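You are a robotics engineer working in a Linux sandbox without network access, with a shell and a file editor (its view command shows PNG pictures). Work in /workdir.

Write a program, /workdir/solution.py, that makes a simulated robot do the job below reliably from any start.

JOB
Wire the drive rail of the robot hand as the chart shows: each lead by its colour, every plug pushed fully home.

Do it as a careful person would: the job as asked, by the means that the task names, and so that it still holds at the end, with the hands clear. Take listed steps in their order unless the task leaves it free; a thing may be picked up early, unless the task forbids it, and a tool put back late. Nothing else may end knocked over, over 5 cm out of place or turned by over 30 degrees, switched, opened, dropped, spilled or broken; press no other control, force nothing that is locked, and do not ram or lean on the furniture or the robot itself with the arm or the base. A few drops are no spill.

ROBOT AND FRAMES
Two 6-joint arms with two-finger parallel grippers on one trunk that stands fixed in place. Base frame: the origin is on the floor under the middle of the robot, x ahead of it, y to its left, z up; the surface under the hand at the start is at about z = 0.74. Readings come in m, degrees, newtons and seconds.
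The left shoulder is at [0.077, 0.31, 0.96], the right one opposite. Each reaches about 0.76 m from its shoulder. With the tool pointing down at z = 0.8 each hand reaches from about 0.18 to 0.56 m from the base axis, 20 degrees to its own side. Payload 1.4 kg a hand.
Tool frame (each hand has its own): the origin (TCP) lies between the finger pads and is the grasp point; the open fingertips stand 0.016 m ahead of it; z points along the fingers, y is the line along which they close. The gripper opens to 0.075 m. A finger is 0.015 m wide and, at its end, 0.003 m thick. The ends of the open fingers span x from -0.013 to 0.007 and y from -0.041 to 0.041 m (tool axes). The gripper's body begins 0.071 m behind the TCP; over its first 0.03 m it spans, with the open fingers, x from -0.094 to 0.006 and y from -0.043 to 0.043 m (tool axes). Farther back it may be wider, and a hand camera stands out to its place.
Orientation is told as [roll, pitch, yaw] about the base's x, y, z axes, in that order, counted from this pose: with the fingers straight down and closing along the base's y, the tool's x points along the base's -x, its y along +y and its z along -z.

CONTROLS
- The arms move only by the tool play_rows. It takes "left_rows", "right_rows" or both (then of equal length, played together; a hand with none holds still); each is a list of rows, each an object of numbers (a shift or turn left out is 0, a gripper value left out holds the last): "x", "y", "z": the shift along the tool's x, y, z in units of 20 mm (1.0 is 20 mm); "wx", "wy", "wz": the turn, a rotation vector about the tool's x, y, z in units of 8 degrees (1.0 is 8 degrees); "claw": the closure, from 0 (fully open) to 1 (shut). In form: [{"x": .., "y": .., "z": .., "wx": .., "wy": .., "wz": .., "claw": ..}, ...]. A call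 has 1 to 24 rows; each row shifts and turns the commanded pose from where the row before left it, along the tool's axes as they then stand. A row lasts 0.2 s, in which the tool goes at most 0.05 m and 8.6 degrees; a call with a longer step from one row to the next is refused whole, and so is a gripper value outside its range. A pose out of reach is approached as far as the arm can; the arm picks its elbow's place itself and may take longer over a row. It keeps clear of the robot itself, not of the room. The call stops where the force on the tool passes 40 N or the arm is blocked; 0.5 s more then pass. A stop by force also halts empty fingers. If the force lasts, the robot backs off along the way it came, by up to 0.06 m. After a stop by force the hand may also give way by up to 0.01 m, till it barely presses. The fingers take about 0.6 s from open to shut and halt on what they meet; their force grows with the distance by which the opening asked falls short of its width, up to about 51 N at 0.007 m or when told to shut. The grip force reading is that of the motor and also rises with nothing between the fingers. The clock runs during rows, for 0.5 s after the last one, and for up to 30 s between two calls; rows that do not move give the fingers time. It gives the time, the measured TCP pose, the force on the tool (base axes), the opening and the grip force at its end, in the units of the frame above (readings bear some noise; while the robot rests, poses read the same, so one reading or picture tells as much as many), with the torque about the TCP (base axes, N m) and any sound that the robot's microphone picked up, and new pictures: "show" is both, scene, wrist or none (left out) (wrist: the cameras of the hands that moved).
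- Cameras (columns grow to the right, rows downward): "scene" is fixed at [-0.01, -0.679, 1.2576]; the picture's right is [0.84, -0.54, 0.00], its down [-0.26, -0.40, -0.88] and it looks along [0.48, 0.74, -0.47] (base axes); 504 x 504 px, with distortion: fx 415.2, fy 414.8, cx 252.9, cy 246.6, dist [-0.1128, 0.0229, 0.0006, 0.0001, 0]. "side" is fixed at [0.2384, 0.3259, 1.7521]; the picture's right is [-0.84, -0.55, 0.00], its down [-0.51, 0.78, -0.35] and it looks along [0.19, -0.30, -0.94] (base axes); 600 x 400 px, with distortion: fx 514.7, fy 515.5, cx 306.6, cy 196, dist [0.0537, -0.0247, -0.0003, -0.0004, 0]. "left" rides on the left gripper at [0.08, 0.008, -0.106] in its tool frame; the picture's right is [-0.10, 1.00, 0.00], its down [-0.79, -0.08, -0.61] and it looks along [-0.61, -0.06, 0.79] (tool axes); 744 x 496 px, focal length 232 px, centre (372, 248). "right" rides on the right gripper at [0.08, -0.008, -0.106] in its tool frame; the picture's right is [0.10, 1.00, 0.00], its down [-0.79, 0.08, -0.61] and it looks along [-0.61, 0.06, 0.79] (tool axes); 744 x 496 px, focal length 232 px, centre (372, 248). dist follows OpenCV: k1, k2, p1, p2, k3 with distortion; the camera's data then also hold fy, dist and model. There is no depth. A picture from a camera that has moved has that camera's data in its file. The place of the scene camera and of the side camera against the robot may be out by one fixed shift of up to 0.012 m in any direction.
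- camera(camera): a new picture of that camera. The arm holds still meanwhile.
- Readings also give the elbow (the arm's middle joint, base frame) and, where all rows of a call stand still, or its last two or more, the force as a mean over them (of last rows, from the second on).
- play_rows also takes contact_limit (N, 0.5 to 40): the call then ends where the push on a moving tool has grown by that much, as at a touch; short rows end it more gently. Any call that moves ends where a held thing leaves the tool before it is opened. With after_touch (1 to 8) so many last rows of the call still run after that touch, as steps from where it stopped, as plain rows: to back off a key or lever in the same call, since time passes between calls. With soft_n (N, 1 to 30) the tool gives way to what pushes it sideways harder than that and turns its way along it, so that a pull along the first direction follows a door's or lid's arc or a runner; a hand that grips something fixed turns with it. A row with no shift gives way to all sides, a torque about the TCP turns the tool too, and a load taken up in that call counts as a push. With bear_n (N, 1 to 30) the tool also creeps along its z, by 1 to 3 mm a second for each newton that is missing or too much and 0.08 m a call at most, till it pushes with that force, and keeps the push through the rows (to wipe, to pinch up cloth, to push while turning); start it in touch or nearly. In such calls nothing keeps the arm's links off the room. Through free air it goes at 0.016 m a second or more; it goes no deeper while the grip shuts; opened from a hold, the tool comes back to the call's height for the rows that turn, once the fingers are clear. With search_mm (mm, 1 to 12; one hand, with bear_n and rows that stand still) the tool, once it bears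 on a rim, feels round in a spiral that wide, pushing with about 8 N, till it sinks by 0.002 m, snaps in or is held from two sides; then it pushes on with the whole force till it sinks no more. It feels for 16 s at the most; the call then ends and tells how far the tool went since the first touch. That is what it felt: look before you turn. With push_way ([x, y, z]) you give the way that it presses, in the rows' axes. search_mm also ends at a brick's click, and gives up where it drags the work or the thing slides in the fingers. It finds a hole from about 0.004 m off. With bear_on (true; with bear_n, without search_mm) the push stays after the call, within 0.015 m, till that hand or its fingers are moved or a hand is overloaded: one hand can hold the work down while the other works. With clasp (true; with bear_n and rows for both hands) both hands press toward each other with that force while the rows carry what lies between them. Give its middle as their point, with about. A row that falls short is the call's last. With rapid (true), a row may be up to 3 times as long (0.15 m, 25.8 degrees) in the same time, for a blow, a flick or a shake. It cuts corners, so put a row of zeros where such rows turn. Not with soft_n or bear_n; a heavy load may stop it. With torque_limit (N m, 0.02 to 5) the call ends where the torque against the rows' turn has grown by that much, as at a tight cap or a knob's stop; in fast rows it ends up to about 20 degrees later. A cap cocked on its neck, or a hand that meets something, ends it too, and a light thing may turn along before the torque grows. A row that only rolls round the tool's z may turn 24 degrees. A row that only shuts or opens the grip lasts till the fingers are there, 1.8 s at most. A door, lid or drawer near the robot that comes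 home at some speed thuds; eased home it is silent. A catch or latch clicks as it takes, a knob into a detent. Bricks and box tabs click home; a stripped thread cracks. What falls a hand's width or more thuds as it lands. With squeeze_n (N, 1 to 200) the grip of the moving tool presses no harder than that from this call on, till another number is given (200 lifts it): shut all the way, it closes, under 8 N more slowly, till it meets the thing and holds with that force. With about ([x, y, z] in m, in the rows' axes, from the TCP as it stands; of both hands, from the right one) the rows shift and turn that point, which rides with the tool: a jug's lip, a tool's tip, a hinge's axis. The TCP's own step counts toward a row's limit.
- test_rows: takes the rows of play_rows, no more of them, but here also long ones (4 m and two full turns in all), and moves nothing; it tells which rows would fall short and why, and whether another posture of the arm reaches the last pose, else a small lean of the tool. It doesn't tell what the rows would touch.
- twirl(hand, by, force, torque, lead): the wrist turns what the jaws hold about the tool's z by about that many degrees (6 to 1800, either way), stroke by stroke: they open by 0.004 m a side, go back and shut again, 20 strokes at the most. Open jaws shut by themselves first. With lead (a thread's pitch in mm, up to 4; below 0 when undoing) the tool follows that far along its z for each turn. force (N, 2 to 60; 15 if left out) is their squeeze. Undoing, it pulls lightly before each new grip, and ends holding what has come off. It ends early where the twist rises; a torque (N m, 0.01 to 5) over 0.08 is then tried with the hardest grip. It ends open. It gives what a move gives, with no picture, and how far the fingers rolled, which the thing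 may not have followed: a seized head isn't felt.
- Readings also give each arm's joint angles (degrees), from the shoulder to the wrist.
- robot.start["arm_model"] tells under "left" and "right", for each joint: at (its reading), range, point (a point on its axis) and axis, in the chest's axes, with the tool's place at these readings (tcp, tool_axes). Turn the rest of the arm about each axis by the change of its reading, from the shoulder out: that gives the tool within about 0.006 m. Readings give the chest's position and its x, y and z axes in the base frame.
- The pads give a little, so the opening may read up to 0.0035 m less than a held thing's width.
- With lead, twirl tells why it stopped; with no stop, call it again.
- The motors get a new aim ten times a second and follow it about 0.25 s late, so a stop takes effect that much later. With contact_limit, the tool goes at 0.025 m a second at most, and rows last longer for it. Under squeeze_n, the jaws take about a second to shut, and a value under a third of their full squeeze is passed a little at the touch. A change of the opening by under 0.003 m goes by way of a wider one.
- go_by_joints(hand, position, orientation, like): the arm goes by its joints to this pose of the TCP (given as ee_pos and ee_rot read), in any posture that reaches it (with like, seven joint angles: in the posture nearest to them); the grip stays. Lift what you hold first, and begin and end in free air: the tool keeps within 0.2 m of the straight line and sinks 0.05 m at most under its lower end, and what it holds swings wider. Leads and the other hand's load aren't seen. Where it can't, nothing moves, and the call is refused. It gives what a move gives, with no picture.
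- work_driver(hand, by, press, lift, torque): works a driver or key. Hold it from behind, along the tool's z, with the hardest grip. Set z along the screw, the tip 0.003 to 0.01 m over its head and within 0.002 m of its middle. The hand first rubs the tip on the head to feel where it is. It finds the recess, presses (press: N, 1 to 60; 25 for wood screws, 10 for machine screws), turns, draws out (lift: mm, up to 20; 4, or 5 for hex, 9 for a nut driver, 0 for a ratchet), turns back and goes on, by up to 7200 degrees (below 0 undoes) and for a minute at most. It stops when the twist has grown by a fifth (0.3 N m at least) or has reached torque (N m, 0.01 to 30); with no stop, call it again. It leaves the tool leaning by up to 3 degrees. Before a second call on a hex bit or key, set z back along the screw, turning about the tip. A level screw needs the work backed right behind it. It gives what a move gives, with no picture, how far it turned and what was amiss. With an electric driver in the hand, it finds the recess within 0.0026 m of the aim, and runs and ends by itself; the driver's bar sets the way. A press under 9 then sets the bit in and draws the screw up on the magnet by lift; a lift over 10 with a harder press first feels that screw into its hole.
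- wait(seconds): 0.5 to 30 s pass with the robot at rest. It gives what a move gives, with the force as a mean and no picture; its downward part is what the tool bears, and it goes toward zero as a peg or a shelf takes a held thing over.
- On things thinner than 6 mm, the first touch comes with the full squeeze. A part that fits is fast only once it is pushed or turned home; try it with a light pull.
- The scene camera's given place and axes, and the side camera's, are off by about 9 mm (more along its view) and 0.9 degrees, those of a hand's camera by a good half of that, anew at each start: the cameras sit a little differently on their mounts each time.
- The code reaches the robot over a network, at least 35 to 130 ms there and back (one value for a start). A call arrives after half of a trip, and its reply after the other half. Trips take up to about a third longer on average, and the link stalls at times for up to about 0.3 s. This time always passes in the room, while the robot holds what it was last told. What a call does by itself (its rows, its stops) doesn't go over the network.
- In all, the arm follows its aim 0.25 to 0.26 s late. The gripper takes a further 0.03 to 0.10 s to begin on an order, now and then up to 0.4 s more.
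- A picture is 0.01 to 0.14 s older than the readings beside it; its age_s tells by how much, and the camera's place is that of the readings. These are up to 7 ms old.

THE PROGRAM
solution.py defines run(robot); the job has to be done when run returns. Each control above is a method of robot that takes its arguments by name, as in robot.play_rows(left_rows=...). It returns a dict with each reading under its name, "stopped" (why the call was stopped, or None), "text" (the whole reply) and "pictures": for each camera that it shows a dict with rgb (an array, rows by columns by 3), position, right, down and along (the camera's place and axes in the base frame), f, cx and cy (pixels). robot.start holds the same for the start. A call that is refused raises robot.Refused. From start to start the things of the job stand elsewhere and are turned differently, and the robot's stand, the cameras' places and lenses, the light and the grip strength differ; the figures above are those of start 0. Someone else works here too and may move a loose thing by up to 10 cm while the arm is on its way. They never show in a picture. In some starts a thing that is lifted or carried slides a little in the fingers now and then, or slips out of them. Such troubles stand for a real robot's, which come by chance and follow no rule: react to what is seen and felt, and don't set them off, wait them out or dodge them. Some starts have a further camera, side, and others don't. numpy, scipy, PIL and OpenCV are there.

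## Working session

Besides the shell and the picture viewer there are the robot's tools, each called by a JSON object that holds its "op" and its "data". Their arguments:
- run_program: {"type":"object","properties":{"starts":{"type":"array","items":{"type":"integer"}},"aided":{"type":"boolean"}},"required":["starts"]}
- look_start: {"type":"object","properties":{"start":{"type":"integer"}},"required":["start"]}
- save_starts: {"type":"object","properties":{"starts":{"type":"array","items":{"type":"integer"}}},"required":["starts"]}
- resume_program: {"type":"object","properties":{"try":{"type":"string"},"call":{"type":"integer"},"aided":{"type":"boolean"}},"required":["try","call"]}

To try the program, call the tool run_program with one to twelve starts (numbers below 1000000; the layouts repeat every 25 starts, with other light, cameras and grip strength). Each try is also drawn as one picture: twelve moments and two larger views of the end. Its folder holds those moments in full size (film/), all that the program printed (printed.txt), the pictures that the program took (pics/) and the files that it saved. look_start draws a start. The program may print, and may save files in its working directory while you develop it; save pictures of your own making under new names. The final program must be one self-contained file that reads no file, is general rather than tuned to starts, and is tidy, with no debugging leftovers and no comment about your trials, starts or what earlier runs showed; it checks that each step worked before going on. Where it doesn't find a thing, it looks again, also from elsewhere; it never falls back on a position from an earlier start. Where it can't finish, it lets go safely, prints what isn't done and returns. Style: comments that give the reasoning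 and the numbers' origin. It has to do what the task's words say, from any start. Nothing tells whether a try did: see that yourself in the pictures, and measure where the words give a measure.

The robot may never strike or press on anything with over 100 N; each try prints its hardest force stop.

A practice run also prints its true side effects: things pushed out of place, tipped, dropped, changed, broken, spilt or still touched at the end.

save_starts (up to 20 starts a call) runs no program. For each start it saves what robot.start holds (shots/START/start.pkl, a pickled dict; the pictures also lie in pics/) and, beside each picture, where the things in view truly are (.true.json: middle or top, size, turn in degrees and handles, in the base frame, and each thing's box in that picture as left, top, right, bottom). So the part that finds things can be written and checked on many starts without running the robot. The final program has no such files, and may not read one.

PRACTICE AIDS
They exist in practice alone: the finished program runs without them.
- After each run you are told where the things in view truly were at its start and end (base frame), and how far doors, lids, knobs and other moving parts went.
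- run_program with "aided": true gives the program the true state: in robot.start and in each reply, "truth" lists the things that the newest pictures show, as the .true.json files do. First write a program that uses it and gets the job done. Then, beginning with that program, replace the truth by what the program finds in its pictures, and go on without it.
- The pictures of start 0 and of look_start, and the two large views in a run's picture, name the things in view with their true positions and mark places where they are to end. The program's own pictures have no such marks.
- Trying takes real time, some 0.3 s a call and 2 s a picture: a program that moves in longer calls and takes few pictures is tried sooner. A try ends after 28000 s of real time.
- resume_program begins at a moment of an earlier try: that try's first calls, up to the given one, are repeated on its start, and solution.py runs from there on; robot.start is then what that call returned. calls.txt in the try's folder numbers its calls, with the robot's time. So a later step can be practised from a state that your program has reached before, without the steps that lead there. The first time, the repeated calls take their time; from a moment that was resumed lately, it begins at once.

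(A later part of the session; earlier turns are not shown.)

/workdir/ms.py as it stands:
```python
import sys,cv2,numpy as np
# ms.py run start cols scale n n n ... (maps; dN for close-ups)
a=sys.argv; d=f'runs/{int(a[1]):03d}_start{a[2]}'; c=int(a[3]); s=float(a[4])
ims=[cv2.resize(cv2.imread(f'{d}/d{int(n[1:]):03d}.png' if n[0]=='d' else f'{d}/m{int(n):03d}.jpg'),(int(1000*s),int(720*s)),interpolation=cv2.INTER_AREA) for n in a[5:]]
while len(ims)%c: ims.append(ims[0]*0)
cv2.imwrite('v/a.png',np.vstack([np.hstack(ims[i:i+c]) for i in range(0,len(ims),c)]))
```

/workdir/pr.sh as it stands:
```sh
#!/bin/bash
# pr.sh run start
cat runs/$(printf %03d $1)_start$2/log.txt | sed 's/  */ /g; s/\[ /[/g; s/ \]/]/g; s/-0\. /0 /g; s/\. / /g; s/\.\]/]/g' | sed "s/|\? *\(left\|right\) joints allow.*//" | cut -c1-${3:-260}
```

```bash
cd /workdir; ls runs/024_start137 | grep -v -E '^[dm][0-9]' | head; tail -3 runs/024_start137/calls.txt | cut -c1-200
```

```text
calls.txt
film
film.png
log.txt
looks.pkl
pics
printed.txt
rec.pkl
solution.py
steer.pkl
1689 2375.1 s play_rows
1690 2375.2 s camera
1691 2381.3 s play_rows
```

```bash
cd /workdir; for s in 71 56 65 99; do echo "--- $s"; ./tr.sh 24 $s | grep -vE '^\w+ [0-9]+ [0-9]+: m[0-9]+:[0-9]+ c0.00 \S+ \S+ IN \| m[0-9]+:[0-9]+ c0.00 \S+ \S+ IN \| $' | head -c 2600; done; grep -B6 -A12 "held thing left" runs/024_start71/log.txt | cut -c1-170 | head -30
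```

```text
--- 71

green 330 387: m4:330 c0.00 [-46,-324] y-12 d2shut(s0.71 c0.0 a3 h1 w15.2); IN | m6:387 c0.00 [-30,-386] y-12 IN | 
green 521 575: m18:521 c0.00 [-143,-536] y5 turn m22:521 c0.00 [-115,-526] y-4 STOP m26:521 c0.00 [-130,-523] y-4 IN | m28:575 c0.00 [-94,-616] y-57 IN | 
yellow 78 254: m46GONE m50GONE m54:254 c0.14 [-70,-159] y19 d36pinch(-22,-45); m58:254 c0.00 [-96,-197] y28 IN | m60:78 c0.00 [-104,-130] y53 IN | 
 (14 seats)
--- 56

yellow 78 254: m38GONE m42GONE m46:254 c0.13 [-50,-154] y7 d31pinch(-50,7); m50:254 c0.00 [-103,-149] y8 IN | m52:78 c0.00 [-80,-109] y28 IN | 
red 0 216: m56:216 c0.14 [-127,-177] y2 d39shut(s0.03 c0.01 a1 h1 w3.5); (along) m60GONE m64:0 c0.00 [-109,-154] y-13 IN | m66:216 c0.12 [-94,-180] y-54 d44shut(s0.48 c0.29 a0 h1 w12.3); (along) m68:216 c0.00 [-118,-148] y-57 d46shut(s0.44 c0.29 a2 h1 w12.6); m70:216 c0.00 [-117,-148] y-58 d48shut(s0.45 c0.3 a2 h1 w12.6); m72:216 c0.00 [-116,-148] y-59 turn d50shut(s0.55 c0.06 a0 h1 w12.6); m74:216 c0.00 [-93,-145] y-48 d52shut(s0.57 c0.41 a-0 h1 w12.3); m76:216 c0.00 [-94,-146] y-49 d54shut(s0.03 c0.02 a1 h2 w1.8); (along) m78:216 c0.13 [-74,-169] y-53 d55pinch(-48,64); m80:216 c0.04 [-102,-110] y-53 IN | (along) 
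 (14 seats)
--- 65

blue 151 292: m4:292 c0.00 [-49,-307] y19 IN | m6:151 c0.01 [-30,-267] y-4 d4pinch(-80,5); m8:151 c0.00 [-105,-164] y69 IN | 
green 521 575: m26:521 c0.00 [-200,-530] y26 turn m30:521 c0.00 [-132,-525] y18 IN | m32:575 c0.04 [-90,-559] y-16 IN | (along) 
green 615 669: m37:669 c0.00 [-55,-620] y-0 IN | m39:615 c0.04 [-49,-582] y29 IN | (along) 
yellow 78 254: m44:254 c0.07 [-81,-124] y17 d34pinch(-11,-49); m48:254 c0.00 [-98,-164] y30 d36shut(s0.33 c0.34 a1 h1 w12.3); m52:254 c0.00 [-96,-166] y29 d38shut(s0.24 c0.33 a1 h0 w12.3); m56:254 c0.00 [-95,-167] y28 IN | (along) m58:78 c0.00 [-139,-118] y68 IN | 
 (14 seats)
--- 99

red 0 216: m16:216 c0.02 [-114,-143] y-17 STOP d13pinch(-24,44); m20:216 c0.05 [-120,-142] y-19 d14pinch(-64,-12); m24:216 c0.00 [-181,-149] y-18 turn m28:216 c0.00 [-130,-89] y-10 IN | m30:0 c0.00 [-126,-31] y65 IN | 
green 427 481: m48:481 c0.00 [-33,-489] y-10 d36shut(s0.68 c0.0 a-3 h2 w13.2); m52:481 c0.00 [-33,-487] y-9 d38shut(s0.57 c0.0 a-3 h1 w13.2); m56:481 c0.00 [-33,-485] y-8 d40shut(s0.81 c0.0 a-11 h3 w13.2); tip (along) m60:481 c0.00 [-68,-488] y-15 turn d42shut(s0.68 c0.0 a-3 h2 w13.2); m64:481 c0.00 [-73,-485] y-14 d44shut(s0.67 c0.0 a-2 h0 w13.2); tip m68:427 c0.07 [-73,-454] y6 IN | (along) m70:481 c0.02 [-60,-506] y-34 IN | (along) 
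 (14 seats)
  pair [  -7.7 1207.6 2898.9]
 m22 green 521 crowd 0.000 - [-115.4 -526.5    6.1] [ 2.9 -0.3 -4.4] yggggbb n 33
  try plug_in
  487 r d16 hover: [-100.7 -527.3    5.3] [ 1.7  0.3 -3.6] share 1.00 moved [ 1.8  0.2 -0.9] w 25.1 n 35 
  493 r d17 shut: [-101.  -525.6    6.4] [ 0.6 -0.  -3.6] share 0.72 heel 1.62 covered 0.00 ahead 0.39 high 0.69 w 15.1 n 32 
    carry [-0.8  1.5 -1.2] w 16.3 
    STOP right [-126.9 -519.3   78.4] stopped in row 3 (right hand): the held thing left the tool; the commanded pose is now the measured one
    carry [-63.    1.8   0.7] w 0.0 stopped in row 3 (right hand): the held thing left the tool; the commanded pose is now the measured one
  way plug_in
    renew right [ 0.   0.  -0.1] [0. 0. 0.] 
 m23 survey  rryyggggbb n 40
    travel off [  9.7 -17.    1.2] [-0.4  0.5 -0.9]
 m24 survey  rryyggggbb n 42
    travel off [-10.1  23.7  -3.5] [ 0.7 -1.6  2.5]
 m25 survey  rryybb n 41
  pair [  -8.3 1074.6 2682.4]
 m26 green 521 crowd 0.000 - [-129.9 -523.2    6.1] [ 2.9 -0.1 -4.4] yyggggbb n 32
  try plug_in
  534 r d18 hover: [-115.  -524.3    5.1] [ 1.3  0.5 -4.5] share 1.00 moved [ 1.9 -0.1 -1. ] w 25.1 n 34 
  540 r d19 shut: [-114.6 -522.4    6. ] [ 0.  -0.  -4.4] share 0.71 heel 1.72 covered 0.00 ahead 1.47 high 1.19 w 15.1 n 33 
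```

```bash
cd /workdir; python ms.py 24 56 4 0.38 68 d45 d46 d48 74 d51 d52 d44; cp v/a.png v/b.png; python ms.py 24 65 4 0.38 48 d35 d36 d38; python -c "
import cv2,numpy as np
cv2.imwrite('v/a.png',np.vstack([cv2.imread('v/b.png'),cv2.imread('v/a.png')]))"; grep -n -A22 "def covered_share" src/d_plug.py
```

```text
109:def covered_share(view, colour, plug):
110-    """How much of the plug's body is hidden by leads of other colours."""
111-    body = np.zeros_like(view.grey)
112-    paint_hull(body, view.project(plug(BODIES[colour]))[:, ::-1])
113-    body = cv2.erode(body, np.ones((3, 3))) > 0
114-    return float(np.mean(np.max([view.tint(c)[body] for c in HUES if c != colour], 0) > 0.4)) if body.any() else 1
115-
116-
117-def lying(x, y, yaw):
118-    """The pose of a plug that lies flat with its body's middle at x, y."""
119-    return Pose(rot((0, 0, yaw)), (x, y, AXIS_Z)) * Pose(t=(BODY / 2, 0, 0))
120-
121-
122-def middle_of(plug):
123-    return plug((-BODY / 2, 0, 0))
124-
125-
126-def yaw_of(plug):
127-    return np.degrees(np.arctan2(plug.R[1, 0], plug.R[0, 0]))
128-
129-
130-def nearest(plugs, plug, within):
131-    """The one of plugs that is this plug, seen again; None if none lies within so many mm."""
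```

View /workdir/v/a.png

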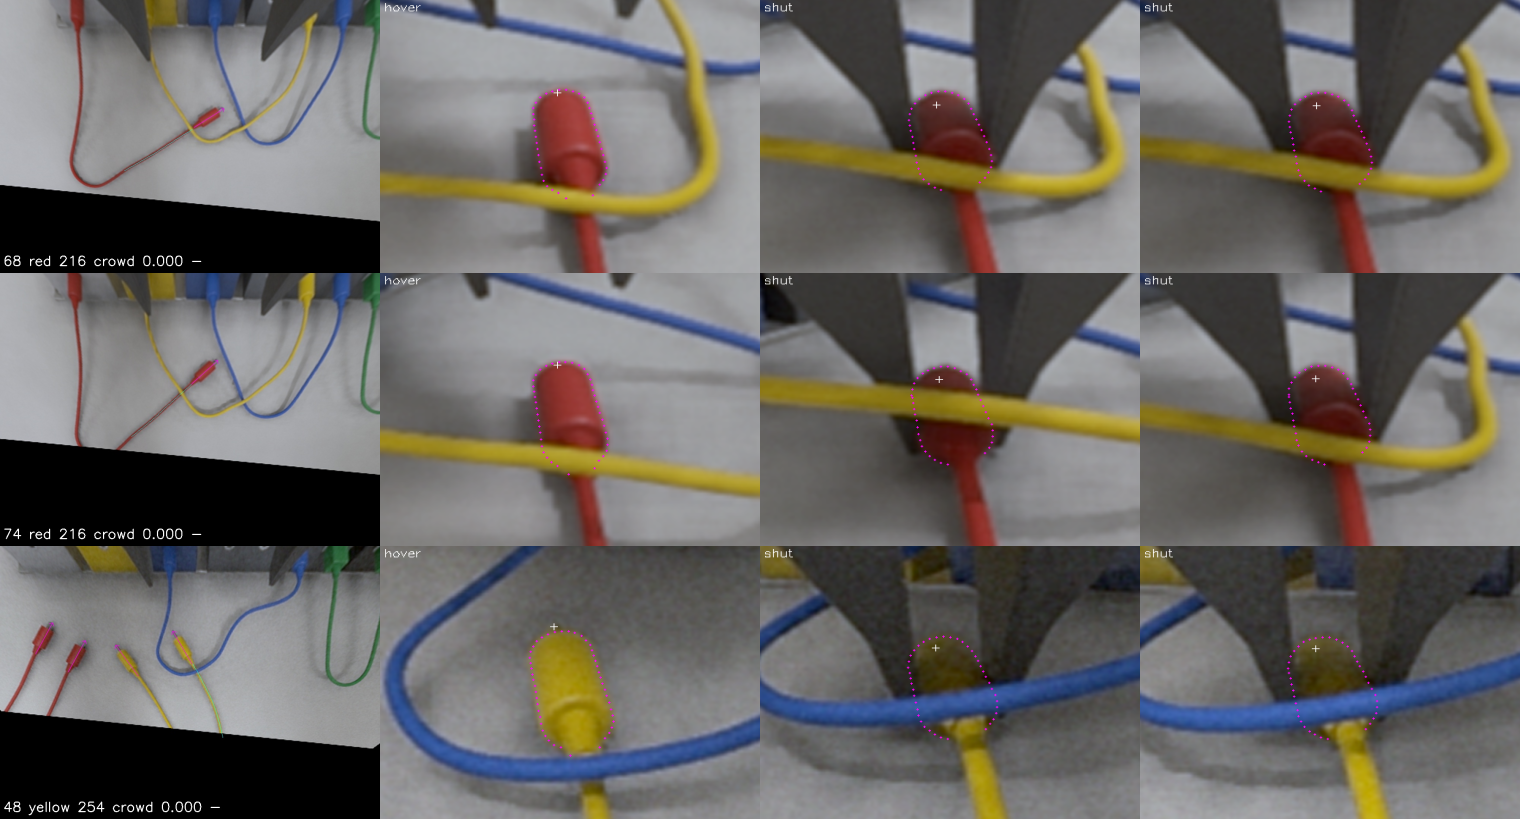

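```bash
cd /workdir; cat src/c_rail.py | cut -c1-160 | head -c 16000
```

```text
# ---------------------------------------------------------------- the rail

SOCKET_Z = 40.5
FACE_Z = (6, 82)
DRIVE_SOCKETS = [("IN", -20, 9.7), ("OUT", 20, 21.3)]
# Name, middle, width, paint, title (middle, width, height), sockets (label, offset, the label's width).
MODULES = [
    ("24 V SUPPLY", 0, 68, (165, 165, 165), (0.4, 60.0, 7.0), [("OUT", 0, 21.3)]),
    ("STOP BOX", 78, 58, (220, 170, 20), (78.0, 50.5, 7.0), [("OUT", 0, 21.3)]),
    ("TOUCH AMP", 151, 58, (45, 85, 160), (150.6, 50.3, 6.2), [("OUT", 0, 21.3)]),
    ("HAND CONTROLLER", 273, 156, (90, 92, 95), (273.0, 133.2, 9.3),
     [("POWER", -57, 30.3), ("STOP", -19, 27.0), ("TOUCH", 19, 29.8), ("BUS", 57, 21.0)]),
    ("DRIVE 1", 407, 80, (50, 50, 50), (407.0, 61.3, 11.2), DRIVE_SOCKETS),
    ("DRIVE 2", 501, 80, (50, 50, 50), (501.3, 61.6, 11.2), DRIVE_SOCKETS),
    ("DRIVE 3", 595, 80, (50, 50, 50), (595.3, 60.3, 11.2), DRIVE_SOCKETS),
    ("DRIVE 4", 689, 80, (50, 50, 50), (689.8, 63.2, 11.2), DRIVE_SOCKETS),
]
PAINTED = {"yellow": ["STOP BOX"], "blue": ["TOUCH AMP"]}      # modules in a lead's colour
TITLE_Z, LABEL_Z, LABEL_HEIGHT, RULE_Z = 71.35, 57.6, 7.0, 61.5
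FACE_SCALE = 2          # pixels a millimetre in the drawing of the front
FACE_CORNER = (-60, 100)


def socket_pose(u):
    """The pose of a plug that is fully home in the socket u mm along the rail."""
    return Pose(t=(0, -u, SOCKET_Z))


def module_corners(name):
    middle, width = next(module[1:3] for module in MODULES if module[0] == name)
    return np.array([(x, side * width / 2 - middle, z) for x in (0, 50) for side in (1, -1) for z in FACE_Z])


def face_points(scale):
    """The points of the front's plane that the pixels of its drawing stand for."""
    u, z = np.meshgrid(FACE_CORNER[0] + np.arange(int(820 * scale)) / scale,
                       FACE_CORNER[1] - np.arange(int(110 * scale)) / scale)
    return np.stack([0 * u, -u, z], -1)


def draw_front():
    """Draws the rail's front; gives the picture and the patches (u, z, half width, half height) to follow."""
    fine = 8
    paint = np.full((110 * fine, 820 * fine, 3), 130, np.uint8)

    def px(u, z):
        return round((u - FACE_CORNER[0]) * fine), round((FACE_CORNER[1] - z) * fine)

    def box(u, z, width, height, colour):
        cv2.rectangle(paint, px(u - width / 2, z + height / 2), px(u + width / 2, z - height / 2), colour, -1)

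    def write(text, u, z, width, height, colour):
        # OpenCV's stroke letters, spaced like the bold sans-serif print (steps and margins in 1/100 em).
        steps = {" ": 28, "I": 28, "L": 61, "T": 61, "M": 83, "O": 78, "W": 94, **dict.fromkeys("EPSVXY", 67),
                 **dict.fromkeys("1234", 56)}
        ends = np.cumsum([0] + [steps.get(c, 72) for c in text])
        margins = np.array([1 if c in "ATVWXY4" else 4 if c in "COS123" else 7 for c in text])
        spans = np.c_[ends[:-1] + margins, ends[1:] - margins].astype(float)
        spans = u - width / 2 + width * (spans - spans[0, 0]) / (spans[-1, 1] - spans[0, 0])
        pen = 0.18 * height
        for letter, (a, b) in zip(text, spans):
            if letter == " ":
                continue
            glyph = cv2.putText(np.zeros((80, 80), np.uint8), letter, (10, 60), cv2.FONT_HERSHEY_SIMPLEX, 2, 255)
            rows, cols = np.nonzero(glyph)
            across = (cols - cols.mean()) / max(np.ptp(cols), 1)
            across = across - (across.min() + across.max()) / 2
            up = 0.5 - (rows - rows.min()) / np.ptp(rows)
            for p, q in zip(across, up):
                cv2.circle(paint, px((a + b) / 2 + p * (b - a - pen), z + q * (height - pen)),
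                           round(pen * fine / 2), colour, -1)

    patches = []
    for name, middle, width, colour, (title_u, title_width, title_height), sockets in MODULES:
        ink = (40, 40, 40) if colour[0] > 150 else (220, 220, 220)
        box(middle, np.mean(FACE_Z), width, np.ptp(FACE_Z), colour)
        box(middle, RULE_Z, width - 5, 0.5, ink)
        write(name, title_u, TITLE_Z, title_width, title_height, ink)
        parts = round(title_width / 22)
        patches += [(middle + title_width * ((k + 0.5) / parts - 0.5), TITLE_Z, title_width / parts / 2 + 1, 7.5)
                    for k in range(parts)]
        for label, offset, label_width in sockets:
            u = middle + offset
            write(label, u, LABEL_Z, label_width, LABEL_HEIGHT, ink)
            if label == "BUS" or name.startswith("DRIVE"):
                box(u, SOCKET_Z, 17.6, 14.0, (200, 200, 200))
                box(u, SOCKET_Z, 13.2, 9.4, (35, 35, 35))
            else:
                barrel = label == "POWER" or "SUPPLY" in name
                for radius, shade in ((6.0, 0.7 * np.mean(colour)), (5.3, 215), (3.4 if barrel else 2.3, 35)):
                    cv2.circle(paint, px(u, SOCKET_Z), round(radius * fine), (shade,) * 3, -1)
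            patches += [(u, SOCKET_Z, 12, 10), (u, LABEL_Z, label_width / 2 + 2.5, 6.5)]
    step = fine // FACE_SCALE
    return cv2.GaussianBlur(paint.astype(np.float32), (0, 0), 0.55 * fine)[::step, ::step], np.array(patches)


FRONT, PATCHES = draw_front()
FRONT_GREY = cv2.cvtColor(FRONT, cv2.COLOR_RGB2GRAY)
FRONT_POINTS = face_points(FACE_SCALE)


def peak(score):
    """Column and row of a score map's highest point, between pixels; None if it lies on the rim."""
    row, col = np.unravel_index(score.argmax(), score.shape)
    if not (0 < row < score.shape[0] - 1 and 0 < col < score.shape[1] - 1):
        return None

    def vertex(a, b, c):
        return 0.5 * (a - c) / min(a - 2 * b + c, -1e-9)

    return np.array([col + vertex(*score[row, col - 1:col + 2]), row + vertex(*score[row - 1:row + 2, col])])


def match_patches(view, pose, reach, least):
    """Looks for each patch of the front within reach mm; gives their points, pixels and match scores."""
    uv = view.project(FRONT_POINTS, pose)
    flat, seen = sample(view.grey, uv), view.inside(uv)
    reach = int(reach * FACE_SCALE)
    points, pixels, scores = [], [], []
    for u, z, half_u, half_z in PATCHES:
        col, row = round((u - FACE_CORNER[0]) * FACE_SCALE), round((FACE_CORNER[1] - z) * FACE_SCALE)
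        w, h = int(half_u * FACE_SCALE), int(half_z * FACE_SCALE)
        if not seen[row - h:row + h + 1:h, col - w:col + w + 1:w].all():
            continue
        score = cv2.matchTemplate(flat[row - h - reach:row + h + reach + 1, col - w - reach:col + w + reach + 1],
                                  FRONT_GREY[row - h:row + h + 1, col - w:col + w + 1], cv2.TM_CCOEFF_NORMED)
        best = peak(score)
        if best is not None and score.max() > least:
            shift = (best - reach) / FACE_SCALE
            points.append(FRONT_POINTS[row, col])
            pixels.append(view.project(FRONT_POINTS[row, col] - [0, shift[0], shift[1]], pose))
            scores.append(score.max())
    return np.array(points), np.array(pixels), np.array(scores)


def fit_camera(view, guess, points, pixels, spread):
    """The camera pose that maps points to pixels; spread (mm, degrees) is the trust in the guess."""
    weight = 1 / np.repeat(spread, 3)
    x = np.zeros(6)

    def misses(x):
        return (view.project(points, guess.moved(x[:3], x[3:])) - pixels).ravel()

    for scale in (3, 2, 1, 0.5, 0.3, 0.3):      # pixels; a shrinking scale sheds patches that are half hidden
        miss = misses(x)
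        slope = np.array([(misses(x + step) - miss) / 0.01 for step in 0.01 * np.eye(6)]).T
        trust = np.repeat(1 / (1 + (norm(miss.reshape(-1, 2)) / scale) ** 2), 2) / 0.3 ** 2
        x -= np.linalg.solve(slope.T * trust @ slope + np.diag(weight ** 2),
                             slope.T @ (trust * miss) + weight ** 2 * x)
    return guess.moved(x[:3], x[3:]), int((norm(misses(x).reshape(-1, 2)) < 1).sum())


def follow_rail(view, guess, spread, reaches=(7, 2)):
    """Refines a camera pose on the rail's print. Gives the pose and the number of patches that agree."""
    pose, agree = guess, 0
    for reach in reaches:
        points, pixels, _ = match_patches(view, pose, reach, 0.6)
        if len(points) < 5:
            return guess, 0
        pose, agree = fit_camera(view, guess, points, pixels, spread)
    return pose, agree


def search_rail(view):
    """Finds the rail with no earlier knowledge but that it stands level, ahead of the camera.

    Pieces of the front are sought at many distances and angles; the best finds are grown into whole fits.
    """
    cell = 2    # mm a pixel

    def detail(grey):
        grey = np.log(grey + 15)
        return cv2.GaussianBlur(grey, (0, 0), 0.8) - cv2.GaussianBlur(grey, (0, 0), 3)

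    small = detail(FRONT_GREY[::cell * FACE_SCALE, ::cell * FACE_SCALE])
    pieces = [(a, small[(FACE_CORNER[1] - 78) // cell:(FACE_CORNER[1] - 28) // cell,
                        (a - FACE_CORNER[0]) // cell:(b - FACE_CORNER[0]) // cell])
              for a, b in ((-30, 176), (200, 346), (372, 536), (560, 724))]
    u, z = np.meshgrid(np.arange(-700, 700, cell), np.arange(130, -30, -cell))
    plane = np.stack([0 * u, -u, z], -1)
    found = [[] for _ in pieces]
    for distance in 150 * 1.04 ** np.arange(28):
        for yaw in (-15, -10, -5, 0, 5, 10, 15):
            pose = Pose(rot((0, 0, yaw)) @ view.read.R, (-distance, 0, view.read.t[2] - TABLE_Z))
            flat = detail(sample(view.grey, view.project(plane, pose), float(view.grey.mean())))
            for finds, (start, piece) in zip(found, pieces):
                score = cv2.matchTemplate(flat + 0.01 * np.float32(u % 4), piece, cv2.TM_CCOEFF_NORMED)
                row, col = np.unravel_index(score.argmax(), score.shape)
                finds.append((score.max(), pose.moved((0, u[row, col] - start, 78 - z[row, col]))))
    guesses = [pose for finds in found for _, pose in sorted(finds, key=lambda f: -f[0])[:3]]
    return max((follow_rail(view, pose, (20, 4), (6, 6, 6, 6, 2)) for pose in guesses), key=lambda f: f[1])
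```

```bash
cd /workdir; cat src/d_plug.py | head -c 14000; cat undef.py
```

```text
# ---------------------------------------------------------------- plugs

# A plug's frame: the origin is the middle of its body's front, x points along the nose, z up.
BODY, BOOT, AXIS_Z, CORD = 26, 10, 7, 1.9      # lengths, the axis' height when it lies, the cord's radius
NOSE = {"red": 10, "yellow": 14, "blue": 14, "green": 13}
WIDTH = {"red": 13.5, "yellow": 13.5, "blue": 13.5, "green": 15.7}
GRIP_READS = {"red": 12.3, "yellow": 12.3, "blue": 12.3, "green": 15.0}     # less, as the pads give
ON_SIDE_READS = 13.3        # a bus plug gripped across its height of 14 mm


def ring(x, radius):
    angle = np.linspace(0, 2 * np.pi, 24, endpoint=False)
    return np.c_[np.full(24, x), radius * np.cos(angle), radius * np.sin(angle)]


def body_points(colour):
    """Points whose hull is the body: a rounded 26 x 15.7 x 14 box for the bus, else a rounded cylinder."""
    arc = np.radians([0, 45, 90])
    if colour != "green":
        return np.vstack([ring(x, WIDTH[colour] / 2) for x in (0, -BODY)])
    corner = np.array([(np.cos(a) * np.cos(b), np.sin(a) * np.cos(b), np.sin(b)) for a in arc for b in arc])
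    corner = np.array([BODY / 2, WIDTH[colour] / 2, AXIS_Z]) - 1.8 + 1.8 * corner
    return np.vstack([corner * signs for signs in np.mgrid[-1:2:2, -1:2:2, -1:2:2].reshape(3, -1).T]) - [BODY / 2, 0, 0]


def nose_points(colour):
    return np.vstack([ring(x, 6 if colour == "green" else 2.5) for x in (0, NOSE[colour])])


BODIES = {colour: body_points(colour) for colour in HUES}
BOOT_POINTS = np.vstack([ring(-BODY, 3.8), ring(-BODY - BOOT, 2.5)])
STUB_POINTS = np.vstack([ring(-BODY - BOOT, CORD), ring(-BODY - BOOT - 8, CORD)])   # the cord leaves it straight
MAP_CORNER, MAP_SIZE = np.array([-380, -930]), (420, 1160)      # the table before the rail and beside it


def outline(view, colour, pose):
    """Points (in the plug's frame) along the plug's outline in this view, and the outward normals there."""
    parts = []
    for points in (BODIES[colour], BOOT_POINTS):
        uv = view.project(pose(points)).astype(np.float32)
        hull = cv2.convexHull(uv, returnPoints=False)[:, 0]
        hull = np.r_[hull, hull[0]]
        steps = np.diff(uv[hull], axis=0)
        run = np.r_[0, np.cumsum(norm(steps))]
        at = np.linspace(0, run[-1], int(np.clip(run[-1], 16, 130)), endpoint=False)
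        side = np.searchsorted(run, at, "right") - 1
        on = np.transpose([np.interp(at, run, c) for c in points[hull].T])
        parts.append((on, steps[side, ::-1] * [1, -1] / norm(steps[side])[:, None], uv[hull]))
    points, normals = [], []
    for (on, normal, _), (_, _, other) in zip(parts, parts[::-1]):
        free = np.array([cv2.pointPolygonTest(other, tuple(p), True) < -1 for p in view.project(pose(on))])
        free &= on[:, 0] > 0.2 - BODY - BOOT        # the boot's end runs on into the cord
        points.append(on[free])
        normals.append(normal[free])
    return np.vstack(points), np.vstack(normals)


def colour_edges(view, colour, uv, normals, reach):
    """Where the colour ends along each normal, within reach pixels; gives the places and which were found."""
    along = np.arange(-reach - 3, reach + 3.01, 0.5)
    line = uv[:, None] + along[:, None] * normals[:, None]
    total = np.cumsum(sample(view.tint(colour), line), 1)
    k = np.arange(6, len(along) - 6)
    drop = (total[:, k - 1] - total[:, k - 6] - total[:, k + 5] + total[:, k]) / 5
    best = k[(drop - 0.1 * (along[k] / reach) ** 2).argmax(1)]
    # Between pixels: the share of the inner colour in the mix, summed across the edge.
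    cut = sample(view.rgb, line)[np.arange(len(uv))[:, None], best[:, None] + np.arange(-4, 5)]
    inner, outer = cut[:, :1], cut[:, -1:]
    share = np.clip(((cut - outer) * (inner - outer)).sum(2) / (norm(inner - outer) ** 2 + 1e-3), 0, 1)
    place = along[best] - 2.25 + 0.5 * share.sum(1)
    return uv + place[:, None] * normals, (drop.max(1) > 0.4) & view.inside(line).all(1)


def fit_plug(views, colour, guess, spread, reaches=(6, 4, 2.5, 1.5, 1.5)):
    """Fits the plug's outline. spread: the trust in the guess (3 x mm, 3 x degrees, in the plug's axes).

    Gives the pose and the share of the outline that lies on an edge of the colour.
    """
    weight = 1 / np.array(spread, float)
    middle = Pose(t=(BODY / 2, 0, 0))       # turning about the body's middle keeps shifts and turns apart
    x, share = np.zeros(6), 0

    def placed(x):
        return guess * middle.inv() * Pose(rot(x[3:]), x[:3]) * middle

    for reach in reaches:
        marks, count = [], 0
        for view in views:
            points, normals = outline(view, colour, placed(x))
            edges, found = colour_edges(view, colour, view.project(placed(x)(points)), normals, reach)
            marks.append((view, points[found], normals[found], edges[found]))
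            count += len(points)

        def misses(x):
            pose = placed(x)
            return np.concatenate([((v.project(pose(p)) - e) * n).sum(1) for v, p, n, e in marks])

        for _ in range(3):
            miss = misses(x)
            slope = np.array([(misses(x + step) - miss) / 0.01 for step in 0.01 * np.eye(6)]).T
            trust = 1 / (1 + (miss / (0.3 * reach)) ** 2) / 0.8 ** 2    # neighbouring points err alike
            x -= np.linalg.solve(slope.T * trust @ slope + np.diag(weight ** 2),
                                 slope.T @ (trust * miss) + weight ** 2 * x)
        share = (abs(misses(x)) < 0.8).sum() / count
    return placed(x), share


def covered_share(view, colour, plug):
    """How much of the plug's body is hidden by leads of other colours."""
    body = np.zeros_like(view.grey)
    paint_hull(body, view.project(plug(BODIES[colour]))[:, ::-1])
    body = cv2.erode(body, np.ones((3, 3))) > 0
    return float(np.mean(np.max([view.tint(c)[body] for c in HUES if c != colour], 0) > 0.4)) if body.any() else 1


def lying(x, y, yaw):
    """The pose of a plug that lies flat with its body's middle at x, y."""
    return Pose(rot((0, 0, yaw)), (x, y, AXIS_Z)) * Pose(t=(BODY / 2, 0, 0))


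def middle_of(plug):
    return plug((-BODY / 2, 0, 0))


def yaw_of(plug):
    return np.degrees(np.arctan2(plug.R[1, 0], plug.R[0, 0]))


def nearest(plugs, plug, within):
    """The one of plugs that is this plug, seen again; None if none lies within so many mm."""
    gaps = [norm((middle_of(p) - middle_of(plug))[:2]) for p in plugs]
    return plugs[np.argmin(gaps)] if plugs and min(gaps) < within else None


def onto_plane(view, points, z):
    """Where these points show on the level plane at height z, seen from the camera."""
    eye = view.pose.t
    return (eye + (points - eye) * (z - eye[2]) / (points[..., 2:] - eye[2]))[..., :2]


def table_map(view, image, z, border=0):
    """The picture laid on the level plane at height z: row x and column y, in mm from MAP_CORNER."""
    x, y = np.mgrid[:MAP_SIZE[0], :MAP_SIZE[1]] + MAP_CORNER[:, None, None]
    points = np.stack([x, y, np.full_like(x, z)], -1)
    sharp = abs((points - view.pose.t) @ view.pose.R[:, 2] - 245) < 225     # a cord is under 2 px wide beyond 470 mm
    return np.where(sharp, sample(image, view.project(points), border), border).astype(np.float32)


def paint_hull(canvas, cells, value=1.0):
    hull = cv2.convexHull(np.round(16 * cells[:, ::-1]).astype(np.int32))
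    cv2.fillConvexPoly(canvas, hull, value, shift=4)


def find_plugs(view, colour):
    """The poses of all plugs of this colour that lie on the table in this view, the surest first."""
    tint = np.minimum(1.4 * table_map(view, view.tint(colour), AXIS_Z), 1)
    tint[-MAP_CORNER[0] - 4:] = 0       # from there on it shows the modules' paint
    thick = cv2.filter2D(tint, -1, cv2.getStructuringElement(cv2.MORPH_ELLIPSE, (11, 11)) / 89)
    half, slack, found = 40, 14, []
    padded = np.pad(tint, half + slack)
    for _ in range(16):
        cell = np.array(np.unravel_index(cv2.GaussianBlur(thick, (0, 0), 3).argmax(), thick.shape))
        if thick[tuple(cell)] < 0.75:
            break
        window = padded[cell[0]:cell[0] + 2 * (half + slack) + 1, cell[1]:cell[1] + 2 * (half + slack) + 1]
        tries = []
        for yaw in range(0, 360, 10):
            plug = lying(*(cell + MAP_CORNER), yaw)
            body, tail = np.zeros((2, 2 * half + 1, 2 * half + 1), np.float32)
            for canvas, points in ((body, BODIES[colour]), (tail, BOOT_POINTS), (tail, STUB_POINTS)):
                paint_hull(canvas, onto_plane(view, plug(points), AXIS_Z) - cell - MAP_CORNER + half)
            whole = np.maximum(body, tail)
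            around = cv2.dilate(whole, np.ones((9, 9))) - whole
            tail = whole - body
            score = cv2.matchTemplate(window, body / body.sum() + 0.4 * tail / tail.sum() - 0.8 * around / around.sum(),
                                      cv2.TM_CCORR)
            tries.append((score.max(), *(cell + MAP_CORNER + np.unravel_index(score.argmax(), score.shape) - slack), yaw))
        score, *place = max(tries)
        plug, share = fit_plug([view], colour, lying(*place), (4, 4, 1.5, 6 if colour == "green" else 1, 3, 8), (4, 2.5, 1.5))
        cv2.circle(thick, tuple(map(int, cell[::-1])), 6, 0, -1)
        whole = view.inside(view.project(plug([(0, 0, 0), (-BODY - BOOT - 4, 0, 0)])), 5).all()
        if whole and score > 0.85 and share > 0.45 and not nearest(found, plug, 10):
            plug.sureness = score + share
            found.append(plug)
            paint_hull(thick, onto_plane(view, plug(BODIES[colour]), AXIS_Z) - MAP_CORNER, 0)
    return sorted(found, key=lambda plug: -plug.sureness)
import ast,sys,builtins
src=open(sys.argv[1]).read(); t=ast.parse(src); d=set(dir(builtins)); used={}
for n in ast.walk(t):
    if isinstance(n,(ast.FunctionDef,ast.ClassDef)): d.add(n.name)
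    elif isinstance(n,ast.arg): d.add(n.arg)
    elif isinstance(n,ast.alias): d.add((n.asname or n.name).split('.')[0])
    elif isinstance(n,ast.ExceptHandler) and n.name: d.add(n.name)
    elif isinstance(n,ast.Name):
        if isinstance(n.ctx,ast.Load): used[n.id]=n.lineno
        else: d.add(n.id)
print('undefined',{k:v for k,v in used.items() if k not in d})
```

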